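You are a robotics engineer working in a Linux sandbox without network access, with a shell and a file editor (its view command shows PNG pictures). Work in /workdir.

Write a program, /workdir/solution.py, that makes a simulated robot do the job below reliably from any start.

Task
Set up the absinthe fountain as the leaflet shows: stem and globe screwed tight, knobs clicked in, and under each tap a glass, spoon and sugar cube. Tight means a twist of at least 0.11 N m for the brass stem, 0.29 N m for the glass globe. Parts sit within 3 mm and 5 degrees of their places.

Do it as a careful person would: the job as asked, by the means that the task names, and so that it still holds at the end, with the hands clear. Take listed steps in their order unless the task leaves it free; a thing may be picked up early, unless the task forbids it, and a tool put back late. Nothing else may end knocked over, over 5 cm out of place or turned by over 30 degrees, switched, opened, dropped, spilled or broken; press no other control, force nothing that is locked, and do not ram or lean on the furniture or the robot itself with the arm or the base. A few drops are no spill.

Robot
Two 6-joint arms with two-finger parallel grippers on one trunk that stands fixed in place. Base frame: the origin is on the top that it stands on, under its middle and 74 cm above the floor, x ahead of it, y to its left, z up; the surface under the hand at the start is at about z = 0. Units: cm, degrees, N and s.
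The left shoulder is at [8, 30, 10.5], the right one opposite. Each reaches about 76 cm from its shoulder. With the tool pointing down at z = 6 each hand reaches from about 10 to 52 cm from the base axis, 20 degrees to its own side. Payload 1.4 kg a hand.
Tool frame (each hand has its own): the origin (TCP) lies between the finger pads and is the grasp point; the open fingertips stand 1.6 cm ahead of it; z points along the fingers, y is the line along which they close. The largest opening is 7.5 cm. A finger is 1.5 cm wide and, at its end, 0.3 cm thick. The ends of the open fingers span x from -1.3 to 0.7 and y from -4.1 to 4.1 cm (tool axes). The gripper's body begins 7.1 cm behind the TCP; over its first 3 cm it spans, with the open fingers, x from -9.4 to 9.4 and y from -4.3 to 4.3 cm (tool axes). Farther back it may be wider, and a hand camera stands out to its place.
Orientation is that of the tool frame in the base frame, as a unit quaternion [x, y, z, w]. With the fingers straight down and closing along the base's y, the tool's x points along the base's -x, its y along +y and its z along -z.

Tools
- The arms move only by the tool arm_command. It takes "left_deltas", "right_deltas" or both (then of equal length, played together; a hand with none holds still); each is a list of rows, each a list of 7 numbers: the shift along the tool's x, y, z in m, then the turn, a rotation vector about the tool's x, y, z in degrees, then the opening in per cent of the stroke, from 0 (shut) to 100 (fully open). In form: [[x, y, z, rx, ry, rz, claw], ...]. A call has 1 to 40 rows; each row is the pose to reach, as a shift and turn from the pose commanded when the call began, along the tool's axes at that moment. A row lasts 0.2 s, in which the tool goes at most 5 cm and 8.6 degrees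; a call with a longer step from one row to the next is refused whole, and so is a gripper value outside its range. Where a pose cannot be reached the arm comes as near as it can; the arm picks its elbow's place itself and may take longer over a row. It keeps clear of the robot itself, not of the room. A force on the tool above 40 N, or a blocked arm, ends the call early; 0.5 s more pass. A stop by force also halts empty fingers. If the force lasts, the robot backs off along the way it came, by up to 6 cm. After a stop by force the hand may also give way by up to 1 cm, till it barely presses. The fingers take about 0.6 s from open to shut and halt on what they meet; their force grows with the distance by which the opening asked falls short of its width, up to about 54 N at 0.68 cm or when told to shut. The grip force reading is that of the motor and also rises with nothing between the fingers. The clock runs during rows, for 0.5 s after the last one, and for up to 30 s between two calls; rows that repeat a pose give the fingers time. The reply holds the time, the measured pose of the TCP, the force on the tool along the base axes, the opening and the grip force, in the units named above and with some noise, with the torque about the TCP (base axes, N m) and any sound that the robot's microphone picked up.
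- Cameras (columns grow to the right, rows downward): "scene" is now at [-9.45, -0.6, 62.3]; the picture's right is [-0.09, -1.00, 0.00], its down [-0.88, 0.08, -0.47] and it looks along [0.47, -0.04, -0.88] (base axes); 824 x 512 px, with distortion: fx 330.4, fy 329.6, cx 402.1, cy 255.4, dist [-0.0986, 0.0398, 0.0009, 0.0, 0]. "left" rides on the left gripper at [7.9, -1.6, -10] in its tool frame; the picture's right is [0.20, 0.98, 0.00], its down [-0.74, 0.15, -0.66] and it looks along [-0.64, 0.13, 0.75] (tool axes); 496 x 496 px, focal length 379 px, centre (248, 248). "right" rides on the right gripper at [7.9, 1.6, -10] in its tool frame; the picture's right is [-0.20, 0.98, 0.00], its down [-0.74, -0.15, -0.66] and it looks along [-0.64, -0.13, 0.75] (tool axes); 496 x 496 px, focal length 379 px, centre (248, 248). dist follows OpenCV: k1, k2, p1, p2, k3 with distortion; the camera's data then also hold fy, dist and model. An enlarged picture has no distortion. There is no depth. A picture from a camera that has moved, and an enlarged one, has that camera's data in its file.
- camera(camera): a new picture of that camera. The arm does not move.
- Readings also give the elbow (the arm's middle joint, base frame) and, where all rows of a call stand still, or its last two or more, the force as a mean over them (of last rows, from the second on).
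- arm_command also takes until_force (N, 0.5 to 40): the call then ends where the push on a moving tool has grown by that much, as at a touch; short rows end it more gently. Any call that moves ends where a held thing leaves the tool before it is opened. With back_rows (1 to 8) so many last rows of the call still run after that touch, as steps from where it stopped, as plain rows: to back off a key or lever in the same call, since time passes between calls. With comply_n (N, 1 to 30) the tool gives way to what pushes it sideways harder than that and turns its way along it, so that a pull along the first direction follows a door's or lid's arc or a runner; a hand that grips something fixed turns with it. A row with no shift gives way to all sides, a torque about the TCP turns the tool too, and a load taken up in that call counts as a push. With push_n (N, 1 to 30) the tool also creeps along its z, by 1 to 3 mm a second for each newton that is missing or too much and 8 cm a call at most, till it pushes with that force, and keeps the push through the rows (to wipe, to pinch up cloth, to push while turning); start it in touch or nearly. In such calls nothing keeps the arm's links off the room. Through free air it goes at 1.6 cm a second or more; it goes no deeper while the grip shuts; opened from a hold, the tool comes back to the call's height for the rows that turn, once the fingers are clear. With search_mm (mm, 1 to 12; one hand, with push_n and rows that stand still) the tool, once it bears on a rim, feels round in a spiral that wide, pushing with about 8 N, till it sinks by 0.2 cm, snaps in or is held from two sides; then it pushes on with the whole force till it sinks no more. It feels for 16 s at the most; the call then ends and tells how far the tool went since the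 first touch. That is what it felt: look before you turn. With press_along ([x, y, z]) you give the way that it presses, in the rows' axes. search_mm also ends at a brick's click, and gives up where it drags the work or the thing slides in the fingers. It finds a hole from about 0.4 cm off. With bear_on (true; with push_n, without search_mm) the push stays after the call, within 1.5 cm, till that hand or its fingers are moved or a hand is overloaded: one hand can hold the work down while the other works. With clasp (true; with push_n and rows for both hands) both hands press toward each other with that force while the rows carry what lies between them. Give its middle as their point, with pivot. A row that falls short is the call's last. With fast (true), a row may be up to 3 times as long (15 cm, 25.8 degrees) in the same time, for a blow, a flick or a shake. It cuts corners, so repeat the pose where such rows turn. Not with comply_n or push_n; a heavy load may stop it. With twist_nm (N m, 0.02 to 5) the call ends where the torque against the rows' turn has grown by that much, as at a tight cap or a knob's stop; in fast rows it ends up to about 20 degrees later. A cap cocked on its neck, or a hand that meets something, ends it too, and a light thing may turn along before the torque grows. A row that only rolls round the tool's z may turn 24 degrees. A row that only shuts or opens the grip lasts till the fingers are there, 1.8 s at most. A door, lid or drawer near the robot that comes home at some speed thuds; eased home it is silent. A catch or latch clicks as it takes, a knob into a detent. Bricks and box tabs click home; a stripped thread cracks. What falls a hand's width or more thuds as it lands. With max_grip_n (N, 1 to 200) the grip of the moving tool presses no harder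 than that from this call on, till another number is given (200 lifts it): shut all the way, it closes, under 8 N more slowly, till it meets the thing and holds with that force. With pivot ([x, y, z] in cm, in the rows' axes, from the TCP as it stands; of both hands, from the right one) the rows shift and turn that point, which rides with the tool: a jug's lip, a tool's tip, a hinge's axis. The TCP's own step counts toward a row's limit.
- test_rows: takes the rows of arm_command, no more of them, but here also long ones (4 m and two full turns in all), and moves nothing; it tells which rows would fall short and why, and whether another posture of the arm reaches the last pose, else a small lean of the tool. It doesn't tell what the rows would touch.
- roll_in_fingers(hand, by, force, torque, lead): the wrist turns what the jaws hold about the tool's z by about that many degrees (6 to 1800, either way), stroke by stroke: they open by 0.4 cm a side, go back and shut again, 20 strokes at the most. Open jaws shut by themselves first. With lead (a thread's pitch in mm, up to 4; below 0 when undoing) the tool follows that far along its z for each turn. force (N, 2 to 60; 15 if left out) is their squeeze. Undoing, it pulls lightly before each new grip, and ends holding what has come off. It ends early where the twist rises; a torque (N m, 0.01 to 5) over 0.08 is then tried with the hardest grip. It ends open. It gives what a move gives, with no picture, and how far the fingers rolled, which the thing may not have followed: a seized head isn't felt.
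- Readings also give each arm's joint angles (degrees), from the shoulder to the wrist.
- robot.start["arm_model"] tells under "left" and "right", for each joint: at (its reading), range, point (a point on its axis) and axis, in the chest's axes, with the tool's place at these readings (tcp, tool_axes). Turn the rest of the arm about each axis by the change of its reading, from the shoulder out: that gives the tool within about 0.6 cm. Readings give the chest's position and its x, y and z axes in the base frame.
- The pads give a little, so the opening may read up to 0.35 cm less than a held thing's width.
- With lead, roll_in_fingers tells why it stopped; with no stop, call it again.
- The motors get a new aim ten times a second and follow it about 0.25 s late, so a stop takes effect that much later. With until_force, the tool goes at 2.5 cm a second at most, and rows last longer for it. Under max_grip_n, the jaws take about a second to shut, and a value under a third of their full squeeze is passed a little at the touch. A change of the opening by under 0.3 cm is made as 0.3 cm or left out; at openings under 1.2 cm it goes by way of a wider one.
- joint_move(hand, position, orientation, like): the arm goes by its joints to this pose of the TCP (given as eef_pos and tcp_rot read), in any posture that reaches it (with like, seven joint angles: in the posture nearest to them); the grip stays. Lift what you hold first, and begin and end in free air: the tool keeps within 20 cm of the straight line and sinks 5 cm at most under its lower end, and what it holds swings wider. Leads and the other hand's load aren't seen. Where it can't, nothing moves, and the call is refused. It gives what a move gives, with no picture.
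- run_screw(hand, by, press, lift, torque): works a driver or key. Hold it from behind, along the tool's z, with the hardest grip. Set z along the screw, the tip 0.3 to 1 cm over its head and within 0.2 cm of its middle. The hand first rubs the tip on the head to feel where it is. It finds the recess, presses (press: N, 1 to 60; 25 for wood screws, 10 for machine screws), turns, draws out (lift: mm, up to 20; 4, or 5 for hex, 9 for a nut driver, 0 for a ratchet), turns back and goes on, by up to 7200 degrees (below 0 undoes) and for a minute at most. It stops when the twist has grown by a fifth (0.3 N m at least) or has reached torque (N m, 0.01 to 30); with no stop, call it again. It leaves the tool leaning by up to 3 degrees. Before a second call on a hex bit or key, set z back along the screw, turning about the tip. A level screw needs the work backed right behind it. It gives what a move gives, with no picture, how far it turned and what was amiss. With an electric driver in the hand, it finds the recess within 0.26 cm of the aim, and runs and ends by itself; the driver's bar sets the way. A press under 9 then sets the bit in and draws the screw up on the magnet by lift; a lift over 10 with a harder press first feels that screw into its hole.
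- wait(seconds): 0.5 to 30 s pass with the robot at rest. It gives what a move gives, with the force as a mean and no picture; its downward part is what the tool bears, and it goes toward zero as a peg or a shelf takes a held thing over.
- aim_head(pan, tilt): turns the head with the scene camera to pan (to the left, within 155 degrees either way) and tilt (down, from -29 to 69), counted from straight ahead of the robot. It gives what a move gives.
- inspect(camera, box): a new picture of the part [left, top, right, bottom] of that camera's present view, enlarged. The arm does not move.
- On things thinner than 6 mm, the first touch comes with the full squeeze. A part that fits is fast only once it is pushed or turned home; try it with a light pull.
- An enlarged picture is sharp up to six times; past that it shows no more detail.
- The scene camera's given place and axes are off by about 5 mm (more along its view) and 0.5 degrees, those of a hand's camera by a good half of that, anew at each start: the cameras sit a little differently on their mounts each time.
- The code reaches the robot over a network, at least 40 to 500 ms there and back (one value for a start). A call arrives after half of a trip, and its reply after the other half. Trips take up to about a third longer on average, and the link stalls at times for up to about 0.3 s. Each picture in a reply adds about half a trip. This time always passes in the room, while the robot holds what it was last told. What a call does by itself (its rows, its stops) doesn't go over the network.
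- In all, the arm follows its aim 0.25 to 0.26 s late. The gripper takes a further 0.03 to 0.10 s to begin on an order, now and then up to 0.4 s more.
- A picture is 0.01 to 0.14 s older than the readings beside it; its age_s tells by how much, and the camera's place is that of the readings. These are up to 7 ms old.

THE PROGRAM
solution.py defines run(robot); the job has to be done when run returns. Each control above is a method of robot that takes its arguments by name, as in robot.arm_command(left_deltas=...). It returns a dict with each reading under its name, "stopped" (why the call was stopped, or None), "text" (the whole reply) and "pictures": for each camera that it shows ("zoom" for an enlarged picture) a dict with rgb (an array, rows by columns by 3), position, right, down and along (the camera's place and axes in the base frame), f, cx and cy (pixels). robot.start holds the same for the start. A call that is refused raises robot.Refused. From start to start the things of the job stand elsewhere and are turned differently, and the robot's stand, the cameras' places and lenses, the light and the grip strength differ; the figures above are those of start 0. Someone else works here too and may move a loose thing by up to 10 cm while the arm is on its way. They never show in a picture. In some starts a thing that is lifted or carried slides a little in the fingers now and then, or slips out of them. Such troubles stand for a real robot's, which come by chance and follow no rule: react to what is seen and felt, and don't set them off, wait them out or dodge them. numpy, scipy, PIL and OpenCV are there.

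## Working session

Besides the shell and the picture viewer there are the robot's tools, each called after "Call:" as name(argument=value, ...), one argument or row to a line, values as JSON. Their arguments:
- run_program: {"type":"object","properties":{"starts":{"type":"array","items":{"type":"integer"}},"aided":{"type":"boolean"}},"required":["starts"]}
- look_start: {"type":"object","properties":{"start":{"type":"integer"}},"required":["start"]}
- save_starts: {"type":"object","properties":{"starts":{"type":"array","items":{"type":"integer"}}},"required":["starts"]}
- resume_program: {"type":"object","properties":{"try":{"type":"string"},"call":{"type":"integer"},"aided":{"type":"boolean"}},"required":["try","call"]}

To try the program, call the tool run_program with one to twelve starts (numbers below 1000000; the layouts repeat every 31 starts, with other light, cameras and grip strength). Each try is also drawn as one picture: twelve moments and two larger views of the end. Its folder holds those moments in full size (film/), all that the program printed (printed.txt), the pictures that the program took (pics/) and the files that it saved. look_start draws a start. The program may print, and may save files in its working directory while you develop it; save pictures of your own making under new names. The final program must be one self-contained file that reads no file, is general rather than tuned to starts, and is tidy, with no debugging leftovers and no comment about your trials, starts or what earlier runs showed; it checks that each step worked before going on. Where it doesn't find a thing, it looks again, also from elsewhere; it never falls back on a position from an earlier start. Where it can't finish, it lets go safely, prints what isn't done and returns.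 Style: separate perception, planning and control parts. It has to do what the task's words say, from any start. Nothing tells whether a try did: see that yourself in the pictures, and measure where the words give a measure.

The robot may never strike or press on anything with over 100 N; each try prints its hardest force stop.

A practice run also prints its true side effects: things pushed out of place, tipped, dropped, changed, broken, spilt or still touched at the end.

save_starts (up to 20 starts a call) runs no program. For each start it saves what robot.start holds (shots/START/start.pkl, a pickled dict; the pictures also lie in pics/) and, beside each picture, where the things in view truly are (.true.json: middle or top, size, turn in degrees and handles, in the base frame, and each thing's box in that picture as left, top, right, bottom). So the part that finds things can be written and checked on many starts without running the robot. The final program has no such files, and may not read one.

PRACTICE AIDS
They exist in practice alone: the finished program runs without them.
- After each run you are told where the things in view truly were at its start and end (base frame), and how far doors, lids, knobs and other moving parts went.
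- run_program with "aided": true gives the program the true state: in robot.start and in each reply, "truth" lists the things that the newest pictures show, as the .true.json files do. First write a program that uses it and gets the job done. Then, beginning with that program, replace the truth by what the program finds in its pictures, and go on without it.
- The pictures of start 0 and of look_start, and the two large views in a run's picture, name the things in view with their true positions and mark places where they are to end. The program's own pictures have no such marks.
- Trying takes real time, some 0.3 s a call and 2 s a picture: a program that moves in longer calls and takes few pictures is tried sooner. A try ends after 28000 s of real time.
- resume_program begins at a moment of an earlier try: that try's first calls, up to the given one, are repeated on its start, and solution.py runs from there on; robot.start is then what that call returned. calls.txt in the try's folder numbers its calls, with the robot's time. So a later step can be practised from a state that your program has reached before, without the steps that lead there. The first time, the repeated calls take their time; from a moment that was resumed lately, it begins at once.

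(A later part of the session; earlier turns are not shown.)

```bash
cd /workdir && cat lg.sh; W=220 ./lg.sh 050_start14 228 270 | head -70; echo; W=220 ./lg.sh 050_start6 296 343 | head -70
```

```text
#!/bin/bash
# lg.sh run from to [pattern to drop]
awk -v a=$2 -v b=$3 '{ if (match($0,/^\[[0-9]+\]/)) n=substr($0,2,RLENGTH-2)+0; if (n>=a && n<=b) print }' runs/$1/log.txt | grep -v -E "${4:-cand|agree}" | cut -c1-${W:-200}
[229]    fit 0.1s glass 0.00/0.78 mv 0.67,0.3; tool [-0.11  0.01 -0.03  0.35 -0.23 -0.15]
[233]    width 5.6
[236]    fit 0.2s glass 0.00/0.77 mv 0.10,0.4; tool [0. 0. 0. 0. 0. 0.]
[236]     revise glass 0.78 seen 0.99  est-true [-0.89  0.16  0.01] w 5.6
[236] carry left goal[33.5 -5.4  2.1]
[237] NOTE ['left hand out of reach, approached as far as the arm can: row 15 (row 15: joint 4 at its end (1 is at the shoulder); short by 0.7 cm and 0.0 degrees)']
[237] line_up left goal[33.5 -5.4  2.1] 0.70 
[241]    fit 0.4s base 0.84/0.00 mv 0.01,0.1; stem 0.66/0.00 mv 0.00,0.1; glass 0.76/0.79 mv 0.37,0.3; tool [-0.37 -0.09 -0.    0.02  0.07  0.03]
[241]     revise glass 0.79 seen 1.77  est-true [-0.2   0.05  0.11] w 5.6
[243] stopped: stopped in row 21 (left hand): the force on the tool passed its limit at 41 N (the readings are from after the stop); the commanded pose is now the measured one
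[243]   ^ at fill>insert>line_up>glide>follow>rows
[243] SETBACK the left arm met something
[243] rise left 3.00
[246]    fit 0.3s glass 0.70/0.75 mv 0.09,1.3; tool [-0.05 -0.02 -0.05  0.28  0.15 -0.12]
[246]     revise glass 0.75 seen 1.70  est-true [-0.09 -0.02  0.21] w 5.6
[246] == PLACE glass cpu 74
[246] carry left goal[33.7 14.2  2.1]
[247] line_up left goal[33.7 14.2  2.1] 0.70 
[249]    fit 0.6s base 0.77/0.78 mv 0.00,0.0; stem 0.72/0.67 mv 0.01,0.1; glass 0.75/0.76 mv 0.27,0.5; tool [-0.17  0.06  0.13  0.2   0.03  0.29]
[249]     revise glass 0.77 seen 1.74  est-true [-0.02  0.08  0.03] w 5.6
[256]    fit 0.6s base 0.73/0.78 mv 0.00,0.0; stem 0.71/0.68 mv 0.01,0.0; glass 0.72/0.73 mv 0.21,0.3; tool [-0.11  0.04  0.1   0.03  0.    0.11]
[256]     revise glass 0.74 seen 1.72  est-true [ 0.04  0.11 -0.  ] w 5.6
[263]    fit 0.6s base 0.73/0.78 mv 0.00,0.0; stem 0.72/0.71 mv 0.01,0.0; glass 0.72/0.75 mv 0.17,0.2; tool [-0.07  0.02  0.08 -0.03  0.03 -0.01]
[263]     revise glass 0.75 seen 1.71  est-true [ 0.08  0.09 -0.04] w 5.6
[263] lower left goal[33.6 14.2  2.1] 0.03
[265] let_go left
[269]    fit 0.6s base 0.79/0.82 mv 0.04,0.1; stem 0.68/0.68 mv 0.04,0.1; glass 0.68/0.69 mv 0.06,0.1; tool [-0.01  0.11 -0.03 -0.11  0.03 -0.07]
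[269]     revise stem 0.68 seen 1.53 MOVED 0.00,0.1 est-true [-0.02  0.01 -0.02]
[269]     revise glass 0.71 seen 1.70 MOVED 0.00,0.0 est-true [-0.04 -0.01  0.04]
[269]
        REVIEW
        stem [0.   0.01 0.03]0.1 TRUE [0.   0.   0.05]t0
        glass [-0.01 -0.06 -0.  ]0.1 TRUE [ 0.   -0.03 -0.05]t0
[269] == PLACE glass cpu 79
[269] park right
[269] take glass[29.9 24.8  5. ] left tilt 24 at [0. 0. 9.]
[269] reach glass[29.9 24.8  5. ] left tilt 24 at [0. 0. 9.] 

[297]    fit 0.1s cube 0.00/0.69 mv 0.21,0.6; tool [ 0.   -0.    0.07  0.08  0.15 -0.02]
[301]    width 1.55
[305]    fit 0.1s cube 0.00/0.50 mv 0.19,0.3; tool [-0.  0.  0. -0. -0. -0.]
[305]     revise cube 0.51 seen 1.14  est-true [-0.09  0.    0.07] w 1.55
[305] carry left goal[29.   7.9 12.4]
[307] line_up left goal[29.   7.9 12.4] 0.70 
[309]    fit 0.6s base 0.74/0.81 mv 0.00,0.1; stem 0.75/0.00 mv 0.02,0.1; spoon 0.69/0.70 mv 0.02,0.1; cube 0.00/0.49 mv 0.27,1.7; tool [ 0.08 -0.03 -0.08 -0.12  0.01  0.08]
[309]     revise cube 0.51 seen 0.80  est-true [0.11 0.26 0.33] w 1.55
[316]    fit 0.6s base 0.74/0.79 mv 0.00,0.0; stem 0.72/0.00 mv 0.01,0.0; spoon 0.65/0.72 mv 0.00,0.1; cube 0.00/0.51 mv 0.27,0.8; tool [-0.02 -0.12 -0.06  0.   -0.07  0.24]
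[316]     revise cube 0.51 seen 0.81  est-true [0.06 0.36 0.32] w 1.55
[320]    fit 0.6s base 0.74/0.80 mv 0.00,0.0; stem 0.73/0.00 mv 0.00,0.0; spoon 0.68/0.70 mv 0.00,0.0; cube 0.00/0.49 mv 0.16,0.4; tool [-0.   -0.01 -0.02 -0.08 -0.04  0.05]
[320]     revise cube 0.50 seen 0.77  est-true [0.08 0.2  0.19] w 1.55
[327]    fit 0.5s base 0.73/0.81 mv 0.00,0.0; stem 0.74/0.00 mv 0.00,0.0; spoon 0.65/0.71 mv 0.00,0.0; cube 0.00/0.52 mv 0.21,0.9; tool [-0.05 -0.08 -0.01 -0.05  0.02  0.12]
[327]     revise cube 0.54 seen 0.78  est-true [0.02 0.13 0.27] w 1.55
[327] lower left goal[29.   7.9 12.4] 0.10
[332] let_go left
[336]    fit 1.3s base 0.79/0.82 mv 0.03,0.1; stem 0.68/0.00 mv 0.04,0.1; glass 0.68/0.65 mv 0.04,0.1; glass 0.62/0.00 mv 0.04,0.1; spoon 0.62/0.71 mv 0.15,0.1; spoon 0.75/0.00 mv 0.05,0.1; cube 0.00/0.73 mv 0.25,0.6; to
[336]     revise stem 0.67 seen 1.00 MOVED 0.00,0.0 est-true [-0.02  0.04  0.02]
[336]     revise glass 0.68 seen 1.65 MOVED 0.00,0.0 est-true [ 0.09 -0.09  0.06]
[336]     revise glass 0.61 seen 0.84 MOVED 0.01,0.0 est-true [-0.08 -0.    0.04]
[336]     revise spoon 0.68 seen 1.35 MOVED 0.02,0.1 est-true [-0.04 -0.06  0.04]
[336]     revise spoon 0.75 seen 0.93 MOVED 0.02,0.1 est-true [-0.03  0.06 -0.01]
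[336]     revise cube 0.58 seen 1.84 MOVED 0.01,0.0 est-true [ 0.09 -0.06 -0.02]
[336] examine cube
[336] close_views cube[29.   7.6 13.2] 
[336] park right
[338]    fit 0.3s base 0.84 mv 0.01,0.0; stem 0.79 mv 0.00,0.1; glass 0.66 mv 0.01,0.0; glass 0.00 mv 0.00,0.0; spoon 0.75 mv 0.02,0.1; spoon 0.00 mv 0.01,0.0; tool [ 0.01  0.05 -0.05 -0.26  0.01 -0.09]
[341]    fit 0.3s base 0.84 mv 0.00,0.1; stem 0.74 mv 0.02,0.1; glass 0.64 mv 0.01,0.0; glass 0.00 mv 0.01,0.1; spoon 0.69 mv 0.01,0.1; spoon 0.00 mv 0.01,0.1; tool [-0.01 -0.06 -0.02 -0.07  0.15 -0.06]
[342]    fit 0.6s base 0.89/0.87 mv 0.00,0.1; stem 0.00/0.00 mv 0.00,0.1; glass 0.83/0.72 mv 0.01,0.1; glass 0.00/0.00 mv 0.01,0.1; spoon 0.75/0.75 mv 0.02,0.1; spoon 0.00/0.00 mv 0.01,0.1; cube 0.62/0.65 mv 0.05,0.4;
[342]     revise cube 0.65 seen 2.00 MOVED 0.00,0.0 est-true [ 0.07 -0.02 -0.01]
[342]   -> False [0.26 0.97] [-0.22  0.    0.03]1.0t0
[342]
        REVIEW
        stem [0.04 0.01 0.06]0.3 TRUE [0.   0.   0.05]t0
        glass [-0.02  0.04 -0.  ]0.2 TRUE [ 0.07  0.02 -0.05]t0
        glass [ 0.01 -0.05  0.  ]0.2 TRUE [ 0.02 -0.01 -0.05]t0
        spoon [0.03 0.15 0.05]0.2 TRUE [ 0.14 -0.    0.03]0.0t0
        spoon [ 0.01 -0.03  0.01]0.1 TRUE [-0.01  0.05  0.03]1.0t0
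        cube! [-0.26  0.04  0.01]1.0 TRUE [-0.22  0.    0.03]1.0t0
[342]   ^ at fill
[342] SETBACK the cube is not quite in its place
[342] == PLACE cube cpu 73
[342] park right
[342] take cube[29.   7.7 13.2] left tilt 12 at [0.  0.2 2.1] 0.60 
[342] reach cube[29.   7.7 13.2] left tilt 12 at [0.  0.2 2.1] 
```

```bash
cd /workdir && cat src/50_rig.py src/48_places.py
```

```text
# ------------------------------------------------------------------------------------------------
# Control: moves and pictures
# ------------------------------------------------------------------------------------------------

class Setback(Exception):
    """A move or a look did not go as planned."""


class Lost(Setback):
    """A thing is not where it was thought to be."""

    def __init__(self, thing):
        super().__init__(f"the {thing.kind} is not where it was")
        self.thing = thing


HEAD_TILT = 55


def pan_to(point):
    return float(np.clip(heading(point - [-3, 0, 0]), -75, 75))


class Rig:
    """The robot's controls, with the arms' models and the head camera's calibration."""

    def __init__(self, robot):
        self.robot = robot
        self.arms = [Arm("left", 1), Arm("right", -1)]
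        self.head_error, self.home_pan, self.snaps = np.eye(4), None, 0
        self._note(robot.start)
        self.head_picture = robot.start["pictures"]["scene"]
        self.head_pose = camera_pose(self.head_picture)
        for arm in self.arms:
            arm.picture = robot.start["pictures"][arm.name]
            arm.mount = inverse(arm.reading) @ camera_pose(arm.picture)
            arm.lens.reset(arm.mount, (0.3, 0.25))

    def _note(self, reply):
        self.pan, self.tilt = reply["head pan, tilt"]
        for arm in self.arms:
            arm.read(reply)

    def call(self, control, **arguments):
        try:
            reply = getattr(self.robot, control)(**arguments)
        except self.robot.Refused as refusal:
            raise Setback(f"{control} was refused: {refusal}") from None
        if "left_eef_pos" in reply:
            self._note(reply)
        self.snaps += "snap" in reply["text"].partition("heard")[2]
        return reply

    def other(self, arm):
        return self.arms[arm is self.arms[0]]

    # Moves

    def rows(self, arm, postures, openings=None, touching=False, **options):
        """Plays postures as rows; openings are in cm.

        In free air they count from where the arm stands, which makes up for its sag. After a call
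        in touch with something they count from the last aim, which lies beyond what is touched.
        """
        openings = np.broadcast_to(arm.opening if openings is None else openings, len(postures))
        back = inverse(arm.as_read(self.aim(arm)))
        rows = []
        for T, opening in zip(back @ arm.as_read(np.array(postures)), openings):
            twist = to_twist(T)
            rows.append([*(twist[:3] / 100), *np.degrees(twist[3:]), min(100, 100 * opening / OPENING)])
        reply = self.call("arm_command", **{arm.name + "_deltas": np.array(rows).tolist()}, **options)
        arm.opening = float(openings[-1])
        stopped = reply["stopped"] or ""
        arm.aim = postures[-1] if touching and not stopped else None
        if "left the tool" in stopped and arm.held:
            raise Lost(arm.held)
        if "blocked" in stopped or "force" in stopped or "leant on" in reply["text"]:
            arm.snags.append(arm.q)
            raise Setback(f"the {arm.name} arm met something")
        if stopped and not ("twist_nm" in options and "torque" in stopped):
            raise Setback(f"the {arm.name} arm was {stopped}")
        return reply

    def aim(self, arm):
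        return arm.q if arm.aim is None else arm.aim

    def ease(self, arm, posture, step=1.5, **options):
        """Brings the aim to a posture in small steps, in touch with something."""
        start = self.aim(arm)
        count = min(int(np.abs(posture - start).max() / step) + 1, 38)
        return self.rows(arm, list(np.linspace(start, posture, count + 1)[1:]) + [posture], touching=True, **options)

    def relax(self, arm):
        """Takes the aim back to where the arm stands, so that it no longer presses."""
        if arm.aim is not None:
            self.ease(arm, arm.q)
            arm.aim = None

    def follow(self, arm, legs, pace=1.0, rest=1, opening=None):
        """Moves along legs of postures, easing in and out of each."""
        self.relax(arm)
        timed = []
        for leg in legs:
            T = arm.as_read(leg)
            turns = Rotation.from_matrix(np.swapaxes(T[:-1, :3, :3], 1, 2) @ T[1:, :3, :3]).magnitude()
            efforts = np.maximum(norm(np.diff(T[:, :3, 3], axis=0)) / 3.6, np.degrees(turns) / 7) / pace
            effort = np.concatenate([[0], np.cumsum(efforts + 1e-6)])
            pieces = math.ceil(effort[-1] / 32)
            count = math.ceil(effort[-1] / pieces) + 2
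            speeds = np.minimum(np.minimum(np.arange(1, count + 1), np.arange(count, 0, -1)), 3)
            for piece in range(pieces):
                marks = (piece + np.cumsum(speeds) / speeds.sum()) * effort[-1] / pieces
                timed.append(list(np.column_stack([np.interp(marks, effort, joint) for joint in leg.T])))
        timed[-1] += timed[-1][-1:] * rest
        while timed:
            postures = timed.pop(0)
            while timed and len(postures) + len(timed[0]) <= 40:
                postures += timed.pop(0)
            self.rows(arm, postures, opening)

    def line(self, arm, target, step=0.5, turn=2.0):
        """Postures along the straight way from the tool's present pose to a target."""
        start = arm.present()
        postures = arm.solve(np.array([start] + straight(start, target, step, turn)))
        if joint_room(postures).min() < -1:
            raise Setback("a straight move is out of reach")
        return postures

    def glide(self, arm, target, pace=0.35, within=None):
        """Moves the tool straight to a pose and, if asked, trims it to within so many cm."""
        self.follow(arm, [self.line(arm, target)], pace)
        for _ in range(4) if within else ():
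            distance, angle = gap(arm.present(), target)
            if distance < within and angle < 6 * within:
                break
            if distance > 2.5:
                raise Setback(f"the {arm.name} hand did not get there")
            self.rows(arm, [arm.solve(target)] * 2)

    def grip(self, arm, opening, force=None):
        """Opens or shuts the fingers where the hand stands."""
        limit = {} if force is None else {"max_grip_n": force}
        return self.rows(arm, [self.aim(arm)] * 2, opening, arm.aim is not None, **limit)

    # Pictures

    def aim_head(self, pan):
        if abs(pan - self.pan) + abs(HEAD_TILT - self.tilt) > 1:
            self.call("aim_head", pan=float(pan), tilt=HEAD_TILT)
            self.head_picture = self.call("camera", camera="scene")["pictures"]["scene"]
            self.head_pose = camera_pose(self.head_picture)

    def face(self, point):
        """Turns the head so that it sees a point, if possible as it stood when it was calibrated."""
        pan = pan_to(point)
        if abs(pan - self.home_pan) < 40:
            self.aim_head(self.home_pan)
        elif abs(pan - self.pan) > 25:
            self.aim_head(pan)

    def head_frame(self):
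        """The head camera's pose. Its calibration holds best at the pan where it was made."""
        if self.home_pan is None:
            return Frame(self.head_pose @ self.head_error, (0.5, 0.5, 1.0, 0.5, 0.5, 0.5))
        return Frame(self.head_pose @ self.head_error, [0.03 + 0.007 * abs(self.pan - self.home_pan)] * 2)

    def _enlarged(self, camera, picture, pose, points, margin):
        """A picture of the part of a camera's view that holds the points, or None if they are outside."""
        size = np.array(picture["rgb"].shape[1::-1])
        low, high = 0 * size, size
        if points is not None:
            local = apply(inverse(pose), points)
            flat = local[:, :2] / np.maximum(local[:, 2:], 1)
            k1, k2 = picture.get("dist", (0, 0))[:2]
            square = (flat * flat).sum(1, keepdims=True).clip(0, 2.5)
            pixels = flat * (1 + k1 * square + k2 * square ** 2) * picture["f"] + [picture["cx"], picture["cy"]]
            pad = margin * picture["f"] / max(norm(local).mean(), 1)
            low, high = np.maximum(pixels.min(0) - pad, 0), np.minimum(pixels.max(0) + pad, size)
            if (high - low).min() < 4:
                return None
            half = max(((high - low) / size).max(), 1 / 6) * size / 2
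            centre = np.clip((low + high) / 2, half, size - half)
            low, high = centre - half, centre + half
        return self.call("inspect", camera=camera, box=[int(round(v)) for v in (*low, *high)])["pictures"]["zoom"]

    def head_view(self, frame, points=None, margin=1.5):
        """A view from the head, enlarged round the points, or None."""
        picture = self._enlarged("scene", self.head_picture, frame.world, points, margin)
        if picture is None:
            return None
        blockers = [thing for arm in self.arms for thing in arm.body()]
        return View(picture, Frame(inverse(self.head_pose) @ camera_pose(picture), None, frame), blockers)

    def hand_view(self, arm, points=None, margin=1.5):
        """A view from a hand, enlarged round the points if there are any, or None."""
        if points is None:
            picture = self.call("camera", camera=arm.name)["pictures"][arm.name]
        else:
            picture = self._enlarged(arm.name, arm.picture, arm.lens.world, points, margin)
        if picture is None:
            return None
        frame = Frame(inverse(arm.reading @ arm.mount) @ camera_pose(picture), None, arm.lens)
        return View(picture, frame, [arm.palm, arm.fingers()] + self.other(arm).body())

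    def park_both(self):
        """Folds both arms back from the start, out of the head camera's way."""
        for posture in (RAISED, PARKED):
            for arm in self.arms:
                self.follow(arm, [np.linspace(arm.q, posture, 20)])


# ------------------------------------------------------------------------------------------------
# Planning: the leaflet's places, and which part goes to which
# ------------------------------------------------------------------------------------------------

RIM = SLAB_TOP + GLASS_HEIGHT
HUB_SEAT = BOSS_TOP + STEM_COLLAR
GLOBE_SEAT = HUB_SEAT + HUB_HEIGHT

SCREWED = {"stem": 0.3, "globe": 0.5}   # twists to be read at the wrist in N m, with room for its friction

# How a part in its place may be off: along and about its own axes.
ON_PIN, ON_LEVEL = (0.02, 0.02, 0.25, 0.15, 0.15, 0.01), (0.25, 0.25, 0.02, 0.2, 0.2, 4)
FREEDOM = {"stem": ON_PIN, "glass": ON_LEVEL, "spoon": ON_LEVEL, "cube": ON_LEVEL, "knob": ON_PIN, "globe": ON_PIN,
           "crossarm": (0.02, 0.02, 0.2, 0.3, 0.3, 3), "lid": (0.15, 0.15, 0.15, 3, 3, 0.01)}


class Place:
    """A part's pose in the base's frame, the place that it rests on, and the thing that is in it.

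    The part is lowered from `lift` above its goal, which lies `proud` above the pose.
    """

    def __init__(self, kind, x, z, lift, under=None, proud=0.0):
        self.kind, self.pose, self.lift, self.under, self.proud = kind, shift(x, 0, z), lift, under, proud
        self.thing, self.done = None, False

    def carrier(self, base):
        """The thing that the part is measured from, and its pose in that thing's frame."""
        if self.kind in ("knob", "lid") and self.under.thing:
            return self.under.thing, inverse(self.under.pose) @ self.pose
        return base, self.pose

    def goal(self, base):
        """The lid may come in aslant, since a hand hardly reaches down from so high."""
        carrier, pose = self.carrier(base)
        leans = np.array([0, 6, 12] if self.kind == "lid" else [0])[:, None]
        raised = pose @ shift(0, 0, self.proud + SHAPES[self.kind].bounds[1, 0] * np.sin(np.radians(leans)))
        turns = TURNS[self.kind]
        return Goal(raised @ turns @ rot_y(-leans), carrier, self.lift, np.repeat(0.4 * leans, len(turns)))

    def seat(self, thing, base, height=0.0):
        """Says that a thing is in this place, or so much above it."""
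        carrier, pose = self.carrier(base)
        self.thing, thing.frame.parent = thing, carrier.frame
        thing.frame.reset(shift(0, 0, height) @ pose, FREEDOM[self.kind])

    def error(self, base):
        """How far the part is from its place, in cm and degrees."""
        carrier, pose = self.carrier(base)
        return misfit(self.kind, self.thing.pose, carrier.pose @ pose)

    def is_right(self, base, places):
        """Stricter while a part is easy to get at. The crossarm is swung straight once its knobs are in."""
        distance, angle = self.error(base)
        later = [place for place in places[places.index(self):] if place.thing and place.kind != self.kind]
        borne = sum(place.done for place in places if place.under is self)
        limit = (4.5, 4.5, 1.2, 2.0)[borne] if self.kind == "crossarm" else 3.5
        return distance < (0.25 if later or self.kind in SCREWED else 0.18) and angle < limit


def leaflet_places():
    """The places in the order of the leaflet's steps."""
    stem = Place("stem", 0, BOSS_TOP, 2.3, proud=0.35)
    glasses = [Place("glass", x, SLAB_TOP, 2) for x in (-RING_X, RING_X)]
    spoons = [Place("spoon", glass.pose[0, 3], RIM, 1.5, glass) for glass in glasses]
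    cubes = [Place("cube", spoon.pose[0, 3], RIM + SPOON_THICKNESS, 1.5, spoon) for spoon in spoons]
    crossarm = Place("crossarm", 0, HUB_SEAT, 5.3, stem)
    knobs = [Place("knob", x, HUB_SEAT + SOCKET_TOP - KNOB_PIN, 2.6, crossarm) for x in (-SOCKET_X, SOCKET_X)]
    globe = Place("globe", 0, GLOBE_SEAT, 2, crossarm, proud=0.3)
    lid = Place("lid", 0, GLOBE_SEAT + GLOBE_HEIGHT - LID_PLUG, 2, globe)
    return [stem, *glasses, *spoons, *cubes, crossarm, *knobs, globe, lid]


Rehearsal = collections.namedtuple("Rehearsal", "cost thing place stuck after")


def rehearse(planner, base, things, places):
    """Tries in the mind each order in which like things may go to their places, and returns the best.

    It tells which thing goes first and where, which get stuck, and how the table is afterward.
    """
    for by_stops in (False, True):
        options = []
        for ordered, filled in itertools.product(*map(itertools.permutations, (things, places))):
            cost, stuck, ahead = 0, [], planner
            for thing, place in zip(ordered, filled):
                route = ahead.route(thing, place.goal(base), by_stops)
                cost += route.cost if route else 60 + 10 * (thing is ordered[0])
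                stuck += [] if route else [(thing, place, ahead)]
                ahead = ahead.imagine([thing], [Thing(thing.kind, Frame(base.pose @ place.pose))])
            options.append(Rehearsal(cost, ordered[0], filled[0], stuck, ahead))
        best = min(options, key=lambda option: option.cost)
        if not best.stuck:
            break
    return best


def foresee(planner, base, things, places):
    """Rehearses the rest of the job with wide margins: what it costs, and which things get stuck."""
    planner, cost, stuck = planner.imagine(caution=1), 0, []
    for kind, group in itertools.groupby(places, lambda place: place.kind):
        like = [thing for thing in things if thing.kind == kind]
        if like:
            step = rehearse(planner, base, like, list(group))
            planner, cost, stuck = step.after, cost + step.cost, stuck + step.stuck
    return cost, stuck


def hemmed_in(planner, base, things, places):
    """The things that the half-built fountain will put out of reach, each with better spots for it.

    The spoons' handles may point to either side; while none is laid, the better side is taken.
    """
    spoons = [place for place in places if place.kind == "spoon"]
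    options = []
    for _ in range(2 if len(spoons) == 2 else 1):
        for place in spoons if len(spoons) == 2 else ():
            place.pose = place.pose @ rot_z(180)
        options.append((*foresee(planner, base, things, places), [place.pose for place in spoons]))
    _, stuck, poses = min(options, key=lambda option: option[0])
    for place, pose in zip(spoons, poses):
        place.pose = pose
    for thing, place, ahead in stuck:
        spots = ahead.staging(thing, place.goal(base), planner) if thing.kind != "spoon" else []
        if len(spots):
            yield thing, Goal(spots[:, None] @ TURNS[thing.kind])
```

```bash
cd /workdir && sed -n 236,246p runs/050_start14/calls.txt | cut -c1-400; ls runs/050_start14/ck | head -50; cat src/40_arm.py
```

```text
236 485.0 s camera
237 491.4 s arm_command
238 493.2 s aim_head
239 493.3 s camera
240 493.6 s inspect
241 493.8 s camera
242 499.4 s arm_command
243 504.1 s arm_command
244 506.0 s arm_command
245 506.3 s inspect
246 506.5 s camera
0004.pkl
0223.pkl
0243x.pkl
0246.pkl
0269.pkl
0307.pkl
0341.pkl
0374.pkl
0403.pkl
0448.pkl
0459x.pkl
0464.pkl
0515.pkl
0596.pkl
0672.pkl
0784.pkl
0807.pkl


# ------------------------------------------------------------------------------------------------
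# Planning: the arms
# ------------------------------------------------------------------------------------------------

LOWER = np.array([-140, -88, 28, -88, -88, -118.0])
UPPER = np.array([140, 118, 175, 88, 88, 118.0])
RAISED = np.array([0, -10, 80, 40, 0, 0.0])
PARKED = np.array([0, -24, 76, -14, 0, 0.0])
UPPER_ARM, FOREARM, WRIST = np.array([0, 0, 26.4]), np.array([-6, 0, 24.5]), np.array([0, 0, 7.4])
TOOL = np.array([4.4, 0, 16.63])

# How far an arm's readings may be off: the place and lean of its foot, then its six joints.
ARM_SPREAD = np.array([1.1, 0.7, 0.4, 0.5, 0.7, 0.3, 0.6, 0.6, 0.8, 2.6, 1.9, 2.6])
STIFFNESS = np.array([80, 80, 80, 10, 10, 10.0])   # of the joints, in N m a radian
ARM_PLAY = np.diag(np.square([0.08] * 3 + [math.radians(0.25)] * 3))


def link_frames(foot, q):
    """The frames of the six links and of the tool, for any number of postures."""
    q = np.moveaxis(np.asarray(q, float), -1, 0)
    joints = [rot_z(q[0]), shift(2, 0, 0) @ rot_y(q[1]), shift(*UPPER_ARM) @ rot_y(q[2]),
              shift(*FOREARM) @ rot_y(q[3]), shift(*WRIST) @ rot_x(q[4]), rot_z(q[5]), shift(*TOOL)]
    return list(itertools.accumulate(joints, np.matmul, initial=foot))[1:]


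def joint_angles(T):
    """The postures that put the tool at poses given from the arm's foot, or as near as the arm gets."""
    wrist = T[..., :3, 3] - T[..., :3, :3] @ TOOL
    swing = np.degrees(np.arctan2(wrist[..., 1], wrist[..., 0]))
    M = rot_z(-swing) @ T
    pitch = (np.arctan2(M[..., 0, 2], M[..., 2, 2]) + 1) % (2 * np.pi) - 1
    ahead, high = norm(wrist[..., :2]) - 2 - WRIST[2] * np.sin(pitch), wrist[..., 2] - WRIST[2] * np.cos(pitch)
    a, b = norm(UPPER_ARM), norm(FOREARM)
    bend = np.arccos(np.clip((ahead ** 2 + high ** 2 - a * a - b * b) / (2 * a * b), -1, 1))
    shoulder = np.arctan2(ahead, high) - np.arctan2(b * np.sin(bend), a + b * np.cos(bend))
    elbow = bend + math.atan2(-FOREARM[0], FOREARM[2])
    rest = [shoulder, elbow, pitch - shoulder - elbow, -np.arcsin(np.clip(M[..., 1, 2], -1, 1)),
            np.arctan2(M[..., 1, 0], M[..., 1, 1])]
    return np.stack([swing] + [np.degrees(angle) for angle in rest], -1)


def joint_room(q):
    """Degrees left to a joint's limit, or till the wrist is over the arm's foot; below zero past that."""
    pitches = np.radians(np.cumsum(q[..., 1:4], -1))
    links = np.array([UPPER_ARM, FOREARM, WRIST])
    out = 2 + np.sin(pitches) @ links[:, 2] + np.cos(pitches) @ links[:, 0]
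    return np.minimum(np.minimum(q - LOWER, UPPER - q).min(-1), 2 * (out - 8.5))


class Arm:
    """One arm: its readings, and what the cameras have shown about where it truly is."""

    def __init__(self, name, side):
        self.name, self.side = name, side
        self.foot = shift(6, 30 * side, 10.5)
        self.error, self.doubt = np.zeros(len(ARM_SPREAD)), np.diag(ARM_SPREAD ** 2)
        self.slack = np.eye(4)
        self.frame = Frame()
        self.lens = Frame(parent=self.frame)
        self.q = self.reading = self.width = self.aim = None
        self.held = self.grip = self.source = None   # what it holds, how, and where that was taken from
        self.seat = None                             # the held thing's pose in the hand, and its covariance
        self.opening, self.engaged = OPENING, False
        self.snags, self.mishaps = [], []            # postures in which it met something, or anything went wrong
        self.palm = Thing("palm", self.frame, PALM)
        self.pedestal = Thing("pedestal", Frame(self.foot), PEDESTAL)
        self.guard = Thing("guard", Frame(self.foot), GUARD)
        self.lens_mount = Thing("lens mount", self.frame, lens_mount_shape(side))
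        self.link_shapes = [Shape().solid(rod(a - 0.7 * r * unit(np.subtract(b, a)),
                                              b + 0.7 * r * unit(np.subtract(b, a)), r))
                            for _, a, b, r in LINKS]

    def read(self, reply):
        self.reading = pose_of(Rotation.from_quat(reply[self.name + "_tcp_rot"]).as_matrix(),
                               reply[self.name + "_eef_pos"])
        self.width = reply[self.name + "_width"]
        self._update()

    def _update(self):
        self.q = self._posture(self.error)
        self.frame.reset(self.present())

    def _foot_as_read(self, error):
        return self.foot @ from_twist(np.concatenate([error[:3], np.radians(error[3:6])]))

    def _posture(self, error):
        """The true posture behind the present reading, if that has these errors."""
        return joint_angles(inverse(self._foot_as_read(error)) @ self.reading @ self.slack) - error[6:]

    def as_read(self, q):
        """What the tool's pose reads as when the arm truly stands in a posture."""
        return link_frames(self._foot_as_read(self.error), q + self.error[6:])[-1] @ inverse(self.slack)

    def links(self, q):
        return link_frames(self.foot, q)

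    def tool(self, q):
        return self.links(q)[-1]

    def present(self):
        return self.tool(self.q)

    def solve(self, T):
        return joint_angles(inverse(self.foot) @ T)

    def _screws(self, q, point):
        """How each joint (rows) shifts a point of the tool, in m, and turns the tool."""
        frames = self.links(q)
        axes = np.stack([frame[..., :3, k] for frame, k in zip(frames, (2, 1, 1, 1, 0, 2))], -2)
        levers = point - np.stack([frame[..., :3, 3] for frame in frames[:6]], -2)
        return np.concatenate([np.cross(axes, levers / 100), axes], -1)

    def pressing(self, q, point, down, twist=0):
        """What to command so that the soft joints, held at q, press down on a point and twist clockwise."""
        return q - np.degrees(self._screws(q, point) @ [0, 0, down, 0, 0, twist] / STIFFNESS)

    def _sensitivity(self):
        """How the tool's true pose changes with each of the errors."""
        reading, columns = self.as_read(self.q), []
        for nudge in 0.01 * np.eye(len(self.error)):
            error = self.error + nudge
            changed = link_frames(self._foot_as_read(error), self.q + error[6:])[-1] @ inverse(self.slack)
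            columns.append(to_twist(inverse(changed) @ reading) / 0.01)
        return np.column_stack(columns)

    def loosen(self):
        """Frees the tool's frame for a fit, as far as it is in doubt."""
        self.slack = np.eye(4)
        self._update()
        J = self._sensitivity()
        self.frame.reset(spread=J @ self.doubt @ J.T + ARM_PLAY)

    def learn(self):
        """Takes what a fit made of the tool's frame into the arm's model; the slack takes the rest."""
        frame = self.frame
        gain = self.doubt @ self._sensitivity().T @ np.linalg.inv(frame.covariance)
        self.error = self.error + gain @ to_twist(inverse(frame.expected) @ frame.pose)
        self.doubt = self.doubt - gain @ (frame.covariance - frame.posterior) @ gain.T
        self.doubt = self.doubt + np.diag((0.02 * ARM_SPREAD) ** 2)
        self.slack = inverse(self.reading) @ self.as_read(self.solve(frame.pose))
        self._update()

    def fingers(self):
        return Thing("fingers", self.frame, fingers_shape(round(self.width, 1)))

    def _body(self, q, frame):
        frames = self.links(q)
        links = [Thing("link", Frame(frames[link[0]]), shape) for link, shape in zip(LINKS, self.link_shapes)]
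        hand = [Thing(part.kind, frame, part.shape) for part in (self.palm, self.lens_mount, self.fingers())]
        return hand + links + [self.pedestal]

    def body(self):
        """The arm as it stands now, as things."""
        return self._body(self.q, self.frame)

    def parked_body(self):
        return self._body(PARKED, Frame(self.tool(PARKED)))
```

View /workdir/runs/050_start14/fits/0241.jpg

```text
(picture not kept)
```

```bash
cd /workdir && grep -h "NOTE" runs/04[6-9]*/log.txt runs/05*/log.txt | sed -E 's/^\[[0-9]+\] //' | sed -E 's/[0-9]+(\.[0-9]+)?/N/g' | cut -c1-200 | sort | uniq -c | sort -rn | head -12; grep -l "out of reach" runs/04[6-9]*/log.txt runs/05*/log.txt; grep -h "out of reach, app" runs/04[6-9]*/log.txt runs/05*/log.txt | cut -c1-250| head -20; cat src/45_room.py; grep -n "joint_room" src/*.py
```

```text
     35 NOTE ['heard: snap']
     12 NOTE ["right hand out of reach, approached as far as the arm can: row N (row N: the arm would meet the robot's body; short by N cm and N degrees)"]
      2 NOTE ['left hand out of reach, approached as far as the arm can: row N (row N: joint N at its end (N is at the shoulder); short by N cm and N degrees)']
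runs/046_start4/log.txt
runs/047_start7/log.txt
runs/047_start8/log.txt
runs/049_start11/log.txt
runs/050_start14/log.txt
[235] NOTE ["right hand out of reach, approached as far as the arm can: row 4 (row 4: the arm would meet the robot's body; short by 0.5 cm and 0.0 degrees)"]
[236] NOTE ["right hand out of reach, approached as far as the arm can: row 2 (row 2: the arm would meet the robot's body; short by 0.8 cm and 0.0 degrees)"]
[242] NOTE ["right hand out of reach, approached as far as the arm can: row 3 (row 3: the arm would meet the robot's body; short by 0.5 cm and 0.0 degrees)"]
[243] NOTE ["right hand out of reach, approached as far as the arm can: row 2 (row 2: the arm would meet the robot's body; short by 0.7 cm and 0.0 degrees)"]
[249] NOTE ["right hand out of reach, approached as far as the arm can: row 3 (row 3: the arm would meet the robot's body; short by 0.4 cm and 0.0 degrees)"]
[250] NOTE ["right hand out of reach, approached as far as the arm can: row 2 (row 2: the arm would meet the robot's body; short by 0.7 cm and 0.0 degrees)"]
[256] NOTE ["right hand out of reach, approached as far as the arm can: row 3 (row 3: the arm would meet the robot's body; short by 0.4 cm and 0.0 degrees)"]
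[257] NOTE ["right hand out of reach, approached as far as the arm can: row 2 (row 2: the arm would meet the robot's body; short by 0.7 cm and 0.0 degrees)"]
[263] NOTE ["right hand out of reach, approached as far as the arm can: row 4 (row 4: the arm would meet the robot's body; short by 0.6 cm and 0.0 degrees)"]
[264] NOTE ["right hand out of reach, approached as far as the arm can: row 2 (row 2: the arm would meet the robot's body; short by 0.7 cm and 0.0 degrees)"]
[270] NOTE ["right hand out of reach, approached as far as the arm can: row 4 (row 4: the arm would meet the robot's body; short by 0.7 cm and 0.0 degrees)"]
[271] NOTE ["right hand out of reach, approached as far as the arm can: row 2 (row 2: the arm would meet the robot's body; short by 0.8 cm and 0.0 degrees)"]
[644] NOTE ['left hand out of reach, approached as far as the arm can: row 4 (row 4: joint 4 at its end (1 is at the shoulder); short by 0.5 cm and 0.0 degrees)']
[237] NOTE ['left hand out of reach, approached as far as the arm can: row 15 (row 15: joint 4 at its end (1 is at the shoulder); short by 0.7 cm and 0.0 degrees)']


# ------------------------------------------------------------------------------------------------
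# Planning: clearance and paths
# ------------------------------------------------------------------------------------------------

TRAVEL_GAP = 1.5     # kept from everything on the way
FAR = 4.0            # clearances are not told apart beyond this
EFFORT = np.array([0.5, 0.5, 0.4, 0.25, 0.2, 0.12])   # cm that a degree of each joint may move the hand
POLE = Thing("pole", Frame(), Shape().solid(rod((0, 0, 0), (0, 0, 3), 6))
             .solid(np.vstack([rod((0, 0, 0), (0, 0, 30), 3.5), rod((-9, 0, 55), (-9, 0, 70), 9)])))


def fence(x, y):
    return Thing("fence", Frame(), Shape().solid(box_corners(x, y, (-10, 200))))


def flank(y):
    """Room for whatever may stand on the table between these limits: low things in front, a leaflet behind."""
    profile = (14, -10), (14, 10.5), (23, 14), (66, 28), (200, 28), (200, -10)
    return Thing("fence", Frame(), Shape().solid([(x, side, z) for x, z in profile for side in y]))


REACH = np.array([(-3, -105), (71, 105)])        # two corners of the area in which the arms work
UNSEEN = flank((-200, 200))                      # where things may stand that are not found yet


def link_balls():
    rows = []
    for link, a, b, radius in LINKS:
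        count = int(norm(np.subtract(b, a)) / radius) + 2
        rows.append((link, np.linspace(a, b, count), np.full(count, radius)))
    return rows


LINK_BALLS = link_balls()


def distances(things, points, radii, floor=0):
    """The least distance from each row of balls to the things and the table."""
    least = np.minimum((points[..., 2] - radii).min(-1) - floor, FAR)
    low, high = (points - radii[:, None]).min(1) - FAR, (points + radii[:, None]).max(1) + FAR
    for thing in things:
        corners = thing.corners()
        rows = np.flatnonzero(((low < corners.max(0)) & (high > corners.min(0))).all(1))
        if len(rows):
            local = apply(inverse(thing.pose), points[rows])
            outside = np.maximum(np.maximum(thing.shape.bounds[0] - local, local - thing.shape.bounds[1]), 0)
            boxed = norm(outside) - radii
            row, ball = np.nonzero(boxed < least[rows, None].clip(0.01))
            found = thing.shape.distance(local[row, ball]) - radii[ball]
            np.minimum.at(least, rows[row], np.where(outside[row, ball].any(1),
                                                     np.maximum(found, boxed[row, ball]), found))
    return least


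class Space:
    """The free space of one arm among things that stand still."""

    def __init__(self, arm, things):
        self.arm, self.things = arm, list(things) + [POLE]

    def clearance(self, q, width, load=None):
        """For each posture, the least distance of the arm, and of a load's points, from anything."""
        q = np.atleast_2d(q)
        result = np.full(len(q), -9.0)
        good = joint_room(q) > 0
        if not good.any():
            return result
        frames = self.arm.links(q[good])
        balls = [finger_balls(round(width, 1)), hand_balls(self.arm.side)]
        balls = np.vstack(balls + ([] if load is None else [np.column_stack([load, np.zeros(len(load))])]))
        hand, radii = apply(frames[-1], balls[:, :3]), balls[:, 3]
        links = [apply(frames[link], centres) for link, centres, _ in LINK_BALLS]
        limbs = np.concatenate([links[0][:, 2:]] + links[1:], 1)
        limb_radii = np.concatenate([r for _, _, r in LINK_BALLS])[2:]
        from_shoulder = apply(inverse(frames[1]), hand)
        from_shoulder[..., 2] -= from_shoulder[..., 2].clip(0, UPPER_ARM[2])
        result[good] = np.min([distances(self.things + [self.arm.pedestal, self.arm.guard], hand, radii),
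                               distances(self.things, limbs, limb_radii) - 0.5,
                               (norm(from_shoulder) - radii).min(1) - LINKS[0][3]], 0)
        for snag in self.arm.snags:
            result = np.minimum(result, norm((q - snag) * EFFORT) / 2 - 0.3)
        return result

    def shades(self, q, point, eye):
        """In which postures the arm hides a point from an eye."""
        frames, hand = self.arm.links(q), hand_balls(self.arm.side)
        centres = [apply(frames[-1], hand[:, :3])] + [apply(frames[link], c) for link, c, _ in LINK_BALLS]
        radii = np.concatenate([hand[:, 3]] + [r for _, _, r in LINK_BALLS])
        return (norm(np.cross(np.concatenate(centres, 1) - point, unit(eye - point))) < radii + 0.5).any(1)

    def levelled(self, q, upright):
        """Postures near q in which a way given in the tool frame points straight up."""
        if upright is None:
            return q
        T = self.arm.tool(q)
        way = T[:, :3, :3] @ upright
        turn = unit(np.cross(way, UP)) * np.arccos(way[:, 2:].clip(-1, 1))
        T[:, :3, :3] = Rotation.from_rotvec(turn).as_matrix() @ T[:, :3, :3]
        return self.arm.solve(T)

    def leg(self, a, b, upright):
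        """Postures from a to b, close enough together for a check."""
        share = np.linspace(0, 1, int(np.abs(b - a) @ EFFORT) + 3)[:, None]
        q = a + share * (b - a)
        level = self.levelled(q, upright)
        return level + (1 - share) * (a - level[0]) + share * (b - level[-1])

    def path(self, start, goal, width, load=None, upright=None):
        """Legs of postures that lead from start to goal, or None. Two trees grow till they meet."""
        random, ends = np.random.default_rng(0), np.array([start, goal])
        end_gaps, end_points = self.clearance(ends, width, load), self.arm.tool(ends)[:, :3, 3]

        def stretch(a, b):
            """The free beginning of the leg from a to b, and whether that is all of it."""
            q = self.leg(a, b, upright)
            away = norm(self.arm.tool(q)[:, None, :3, 3] - end_points)
            needed = np.minimum((end_gaps - 0.15 + 0.25 * away).min(1), TRAVEL_GAP)
            free = (self.clearance(q[1:], width, load) >= needed[1:]) & (np.abs(np.diff(q, axis=0)).max(1) < 20)
            return (q, True) if free.all() else (q[:free.argmin() + 1], False)

        def nearest(tree, q):
            return tree[norm((np.array([branch[-1] for branch in tree]) - q) * EFFORT).argmin()]

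        if stretch(start, goal)[1]:
            return [self.leg(start, goal, upright)]
        trees, routes = ([[start]], [[goal]]), []
        for turn in range(900):
            if len(routes) >= (4 if turn < 150 else 1):
                break
            tree, other = trees[turn % 2], trees[1 - turn % 2]
            targets = start + (random.random((12, 1)) * 1.6 - 0.3).clip(0, 1) * (goal - start)
            targets += random.normal(size=(12, 6)) * random.random((12, 1)) * [35, 25, 25, 35, 30, 30]
            targets[:, 1] -= 25 * random.random(12)
            targets = self.levelled(targets.clip(LOWER + 4, UPPER - 4), upright)
            target = targets[(self.clearance(targets, width, load) > TRAVEL_GAP + 1).argmax()]
            branch = nearest(tree, target)
            q, whole = stretch(branch[-1], target)
            if not whole and (len(q) < 5 or not stretch(branch[-1], target := q[len(q) * 2 // 3])[1]):
                continue
            tree.append(branch + [target])
            for facing in (other[0], nearest(other, target)):
                if stretch(target, facing[-1])[1]:
                    routes.append((tree[-1] + facing[::-1])[::-1 if turn % 2 else 1])
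                    break
        for route in routes:
            for i in range(len(route)):
                j = next((j for j in range(len(route) - 1, i + 1, -1) if stretch(route[i], route[j])[1]), i + 1)
                del route[i + 1:j]
        best = min(routes, key=lambda r: (norm(np.diff(r, axis=0) * EFFORT) + 6).sum(), default=None)
        return best and [self.leg(a, b, upright) for a, b in zip(best, best[1:])]
src/40_arm.py:44:def joint_room(q):
src/45_room.py:67:        good = joint_room(q) > 0
src/47_grasps.py:79:            room = np.minimum(joint_room(q), 81 - np.abs(q[:, 4]))
src/47_grasps.py:180:        good = (joint_room(q) > 6) & (sight[:, 2] < -0.3) & ~hidden_by(blockers, eyes, point)
src/50_rig.py:127:        if joint_room(postures).min() < -1:
src/55_hands.py:150:        if free > 1 and joint_room(q[1]) > 0:
src/55_hands.py:250:        self.rig.follow(arm, [q[:max(2, np.append(joint_room(q) > -1, False).argmin())]], 0.3)
```

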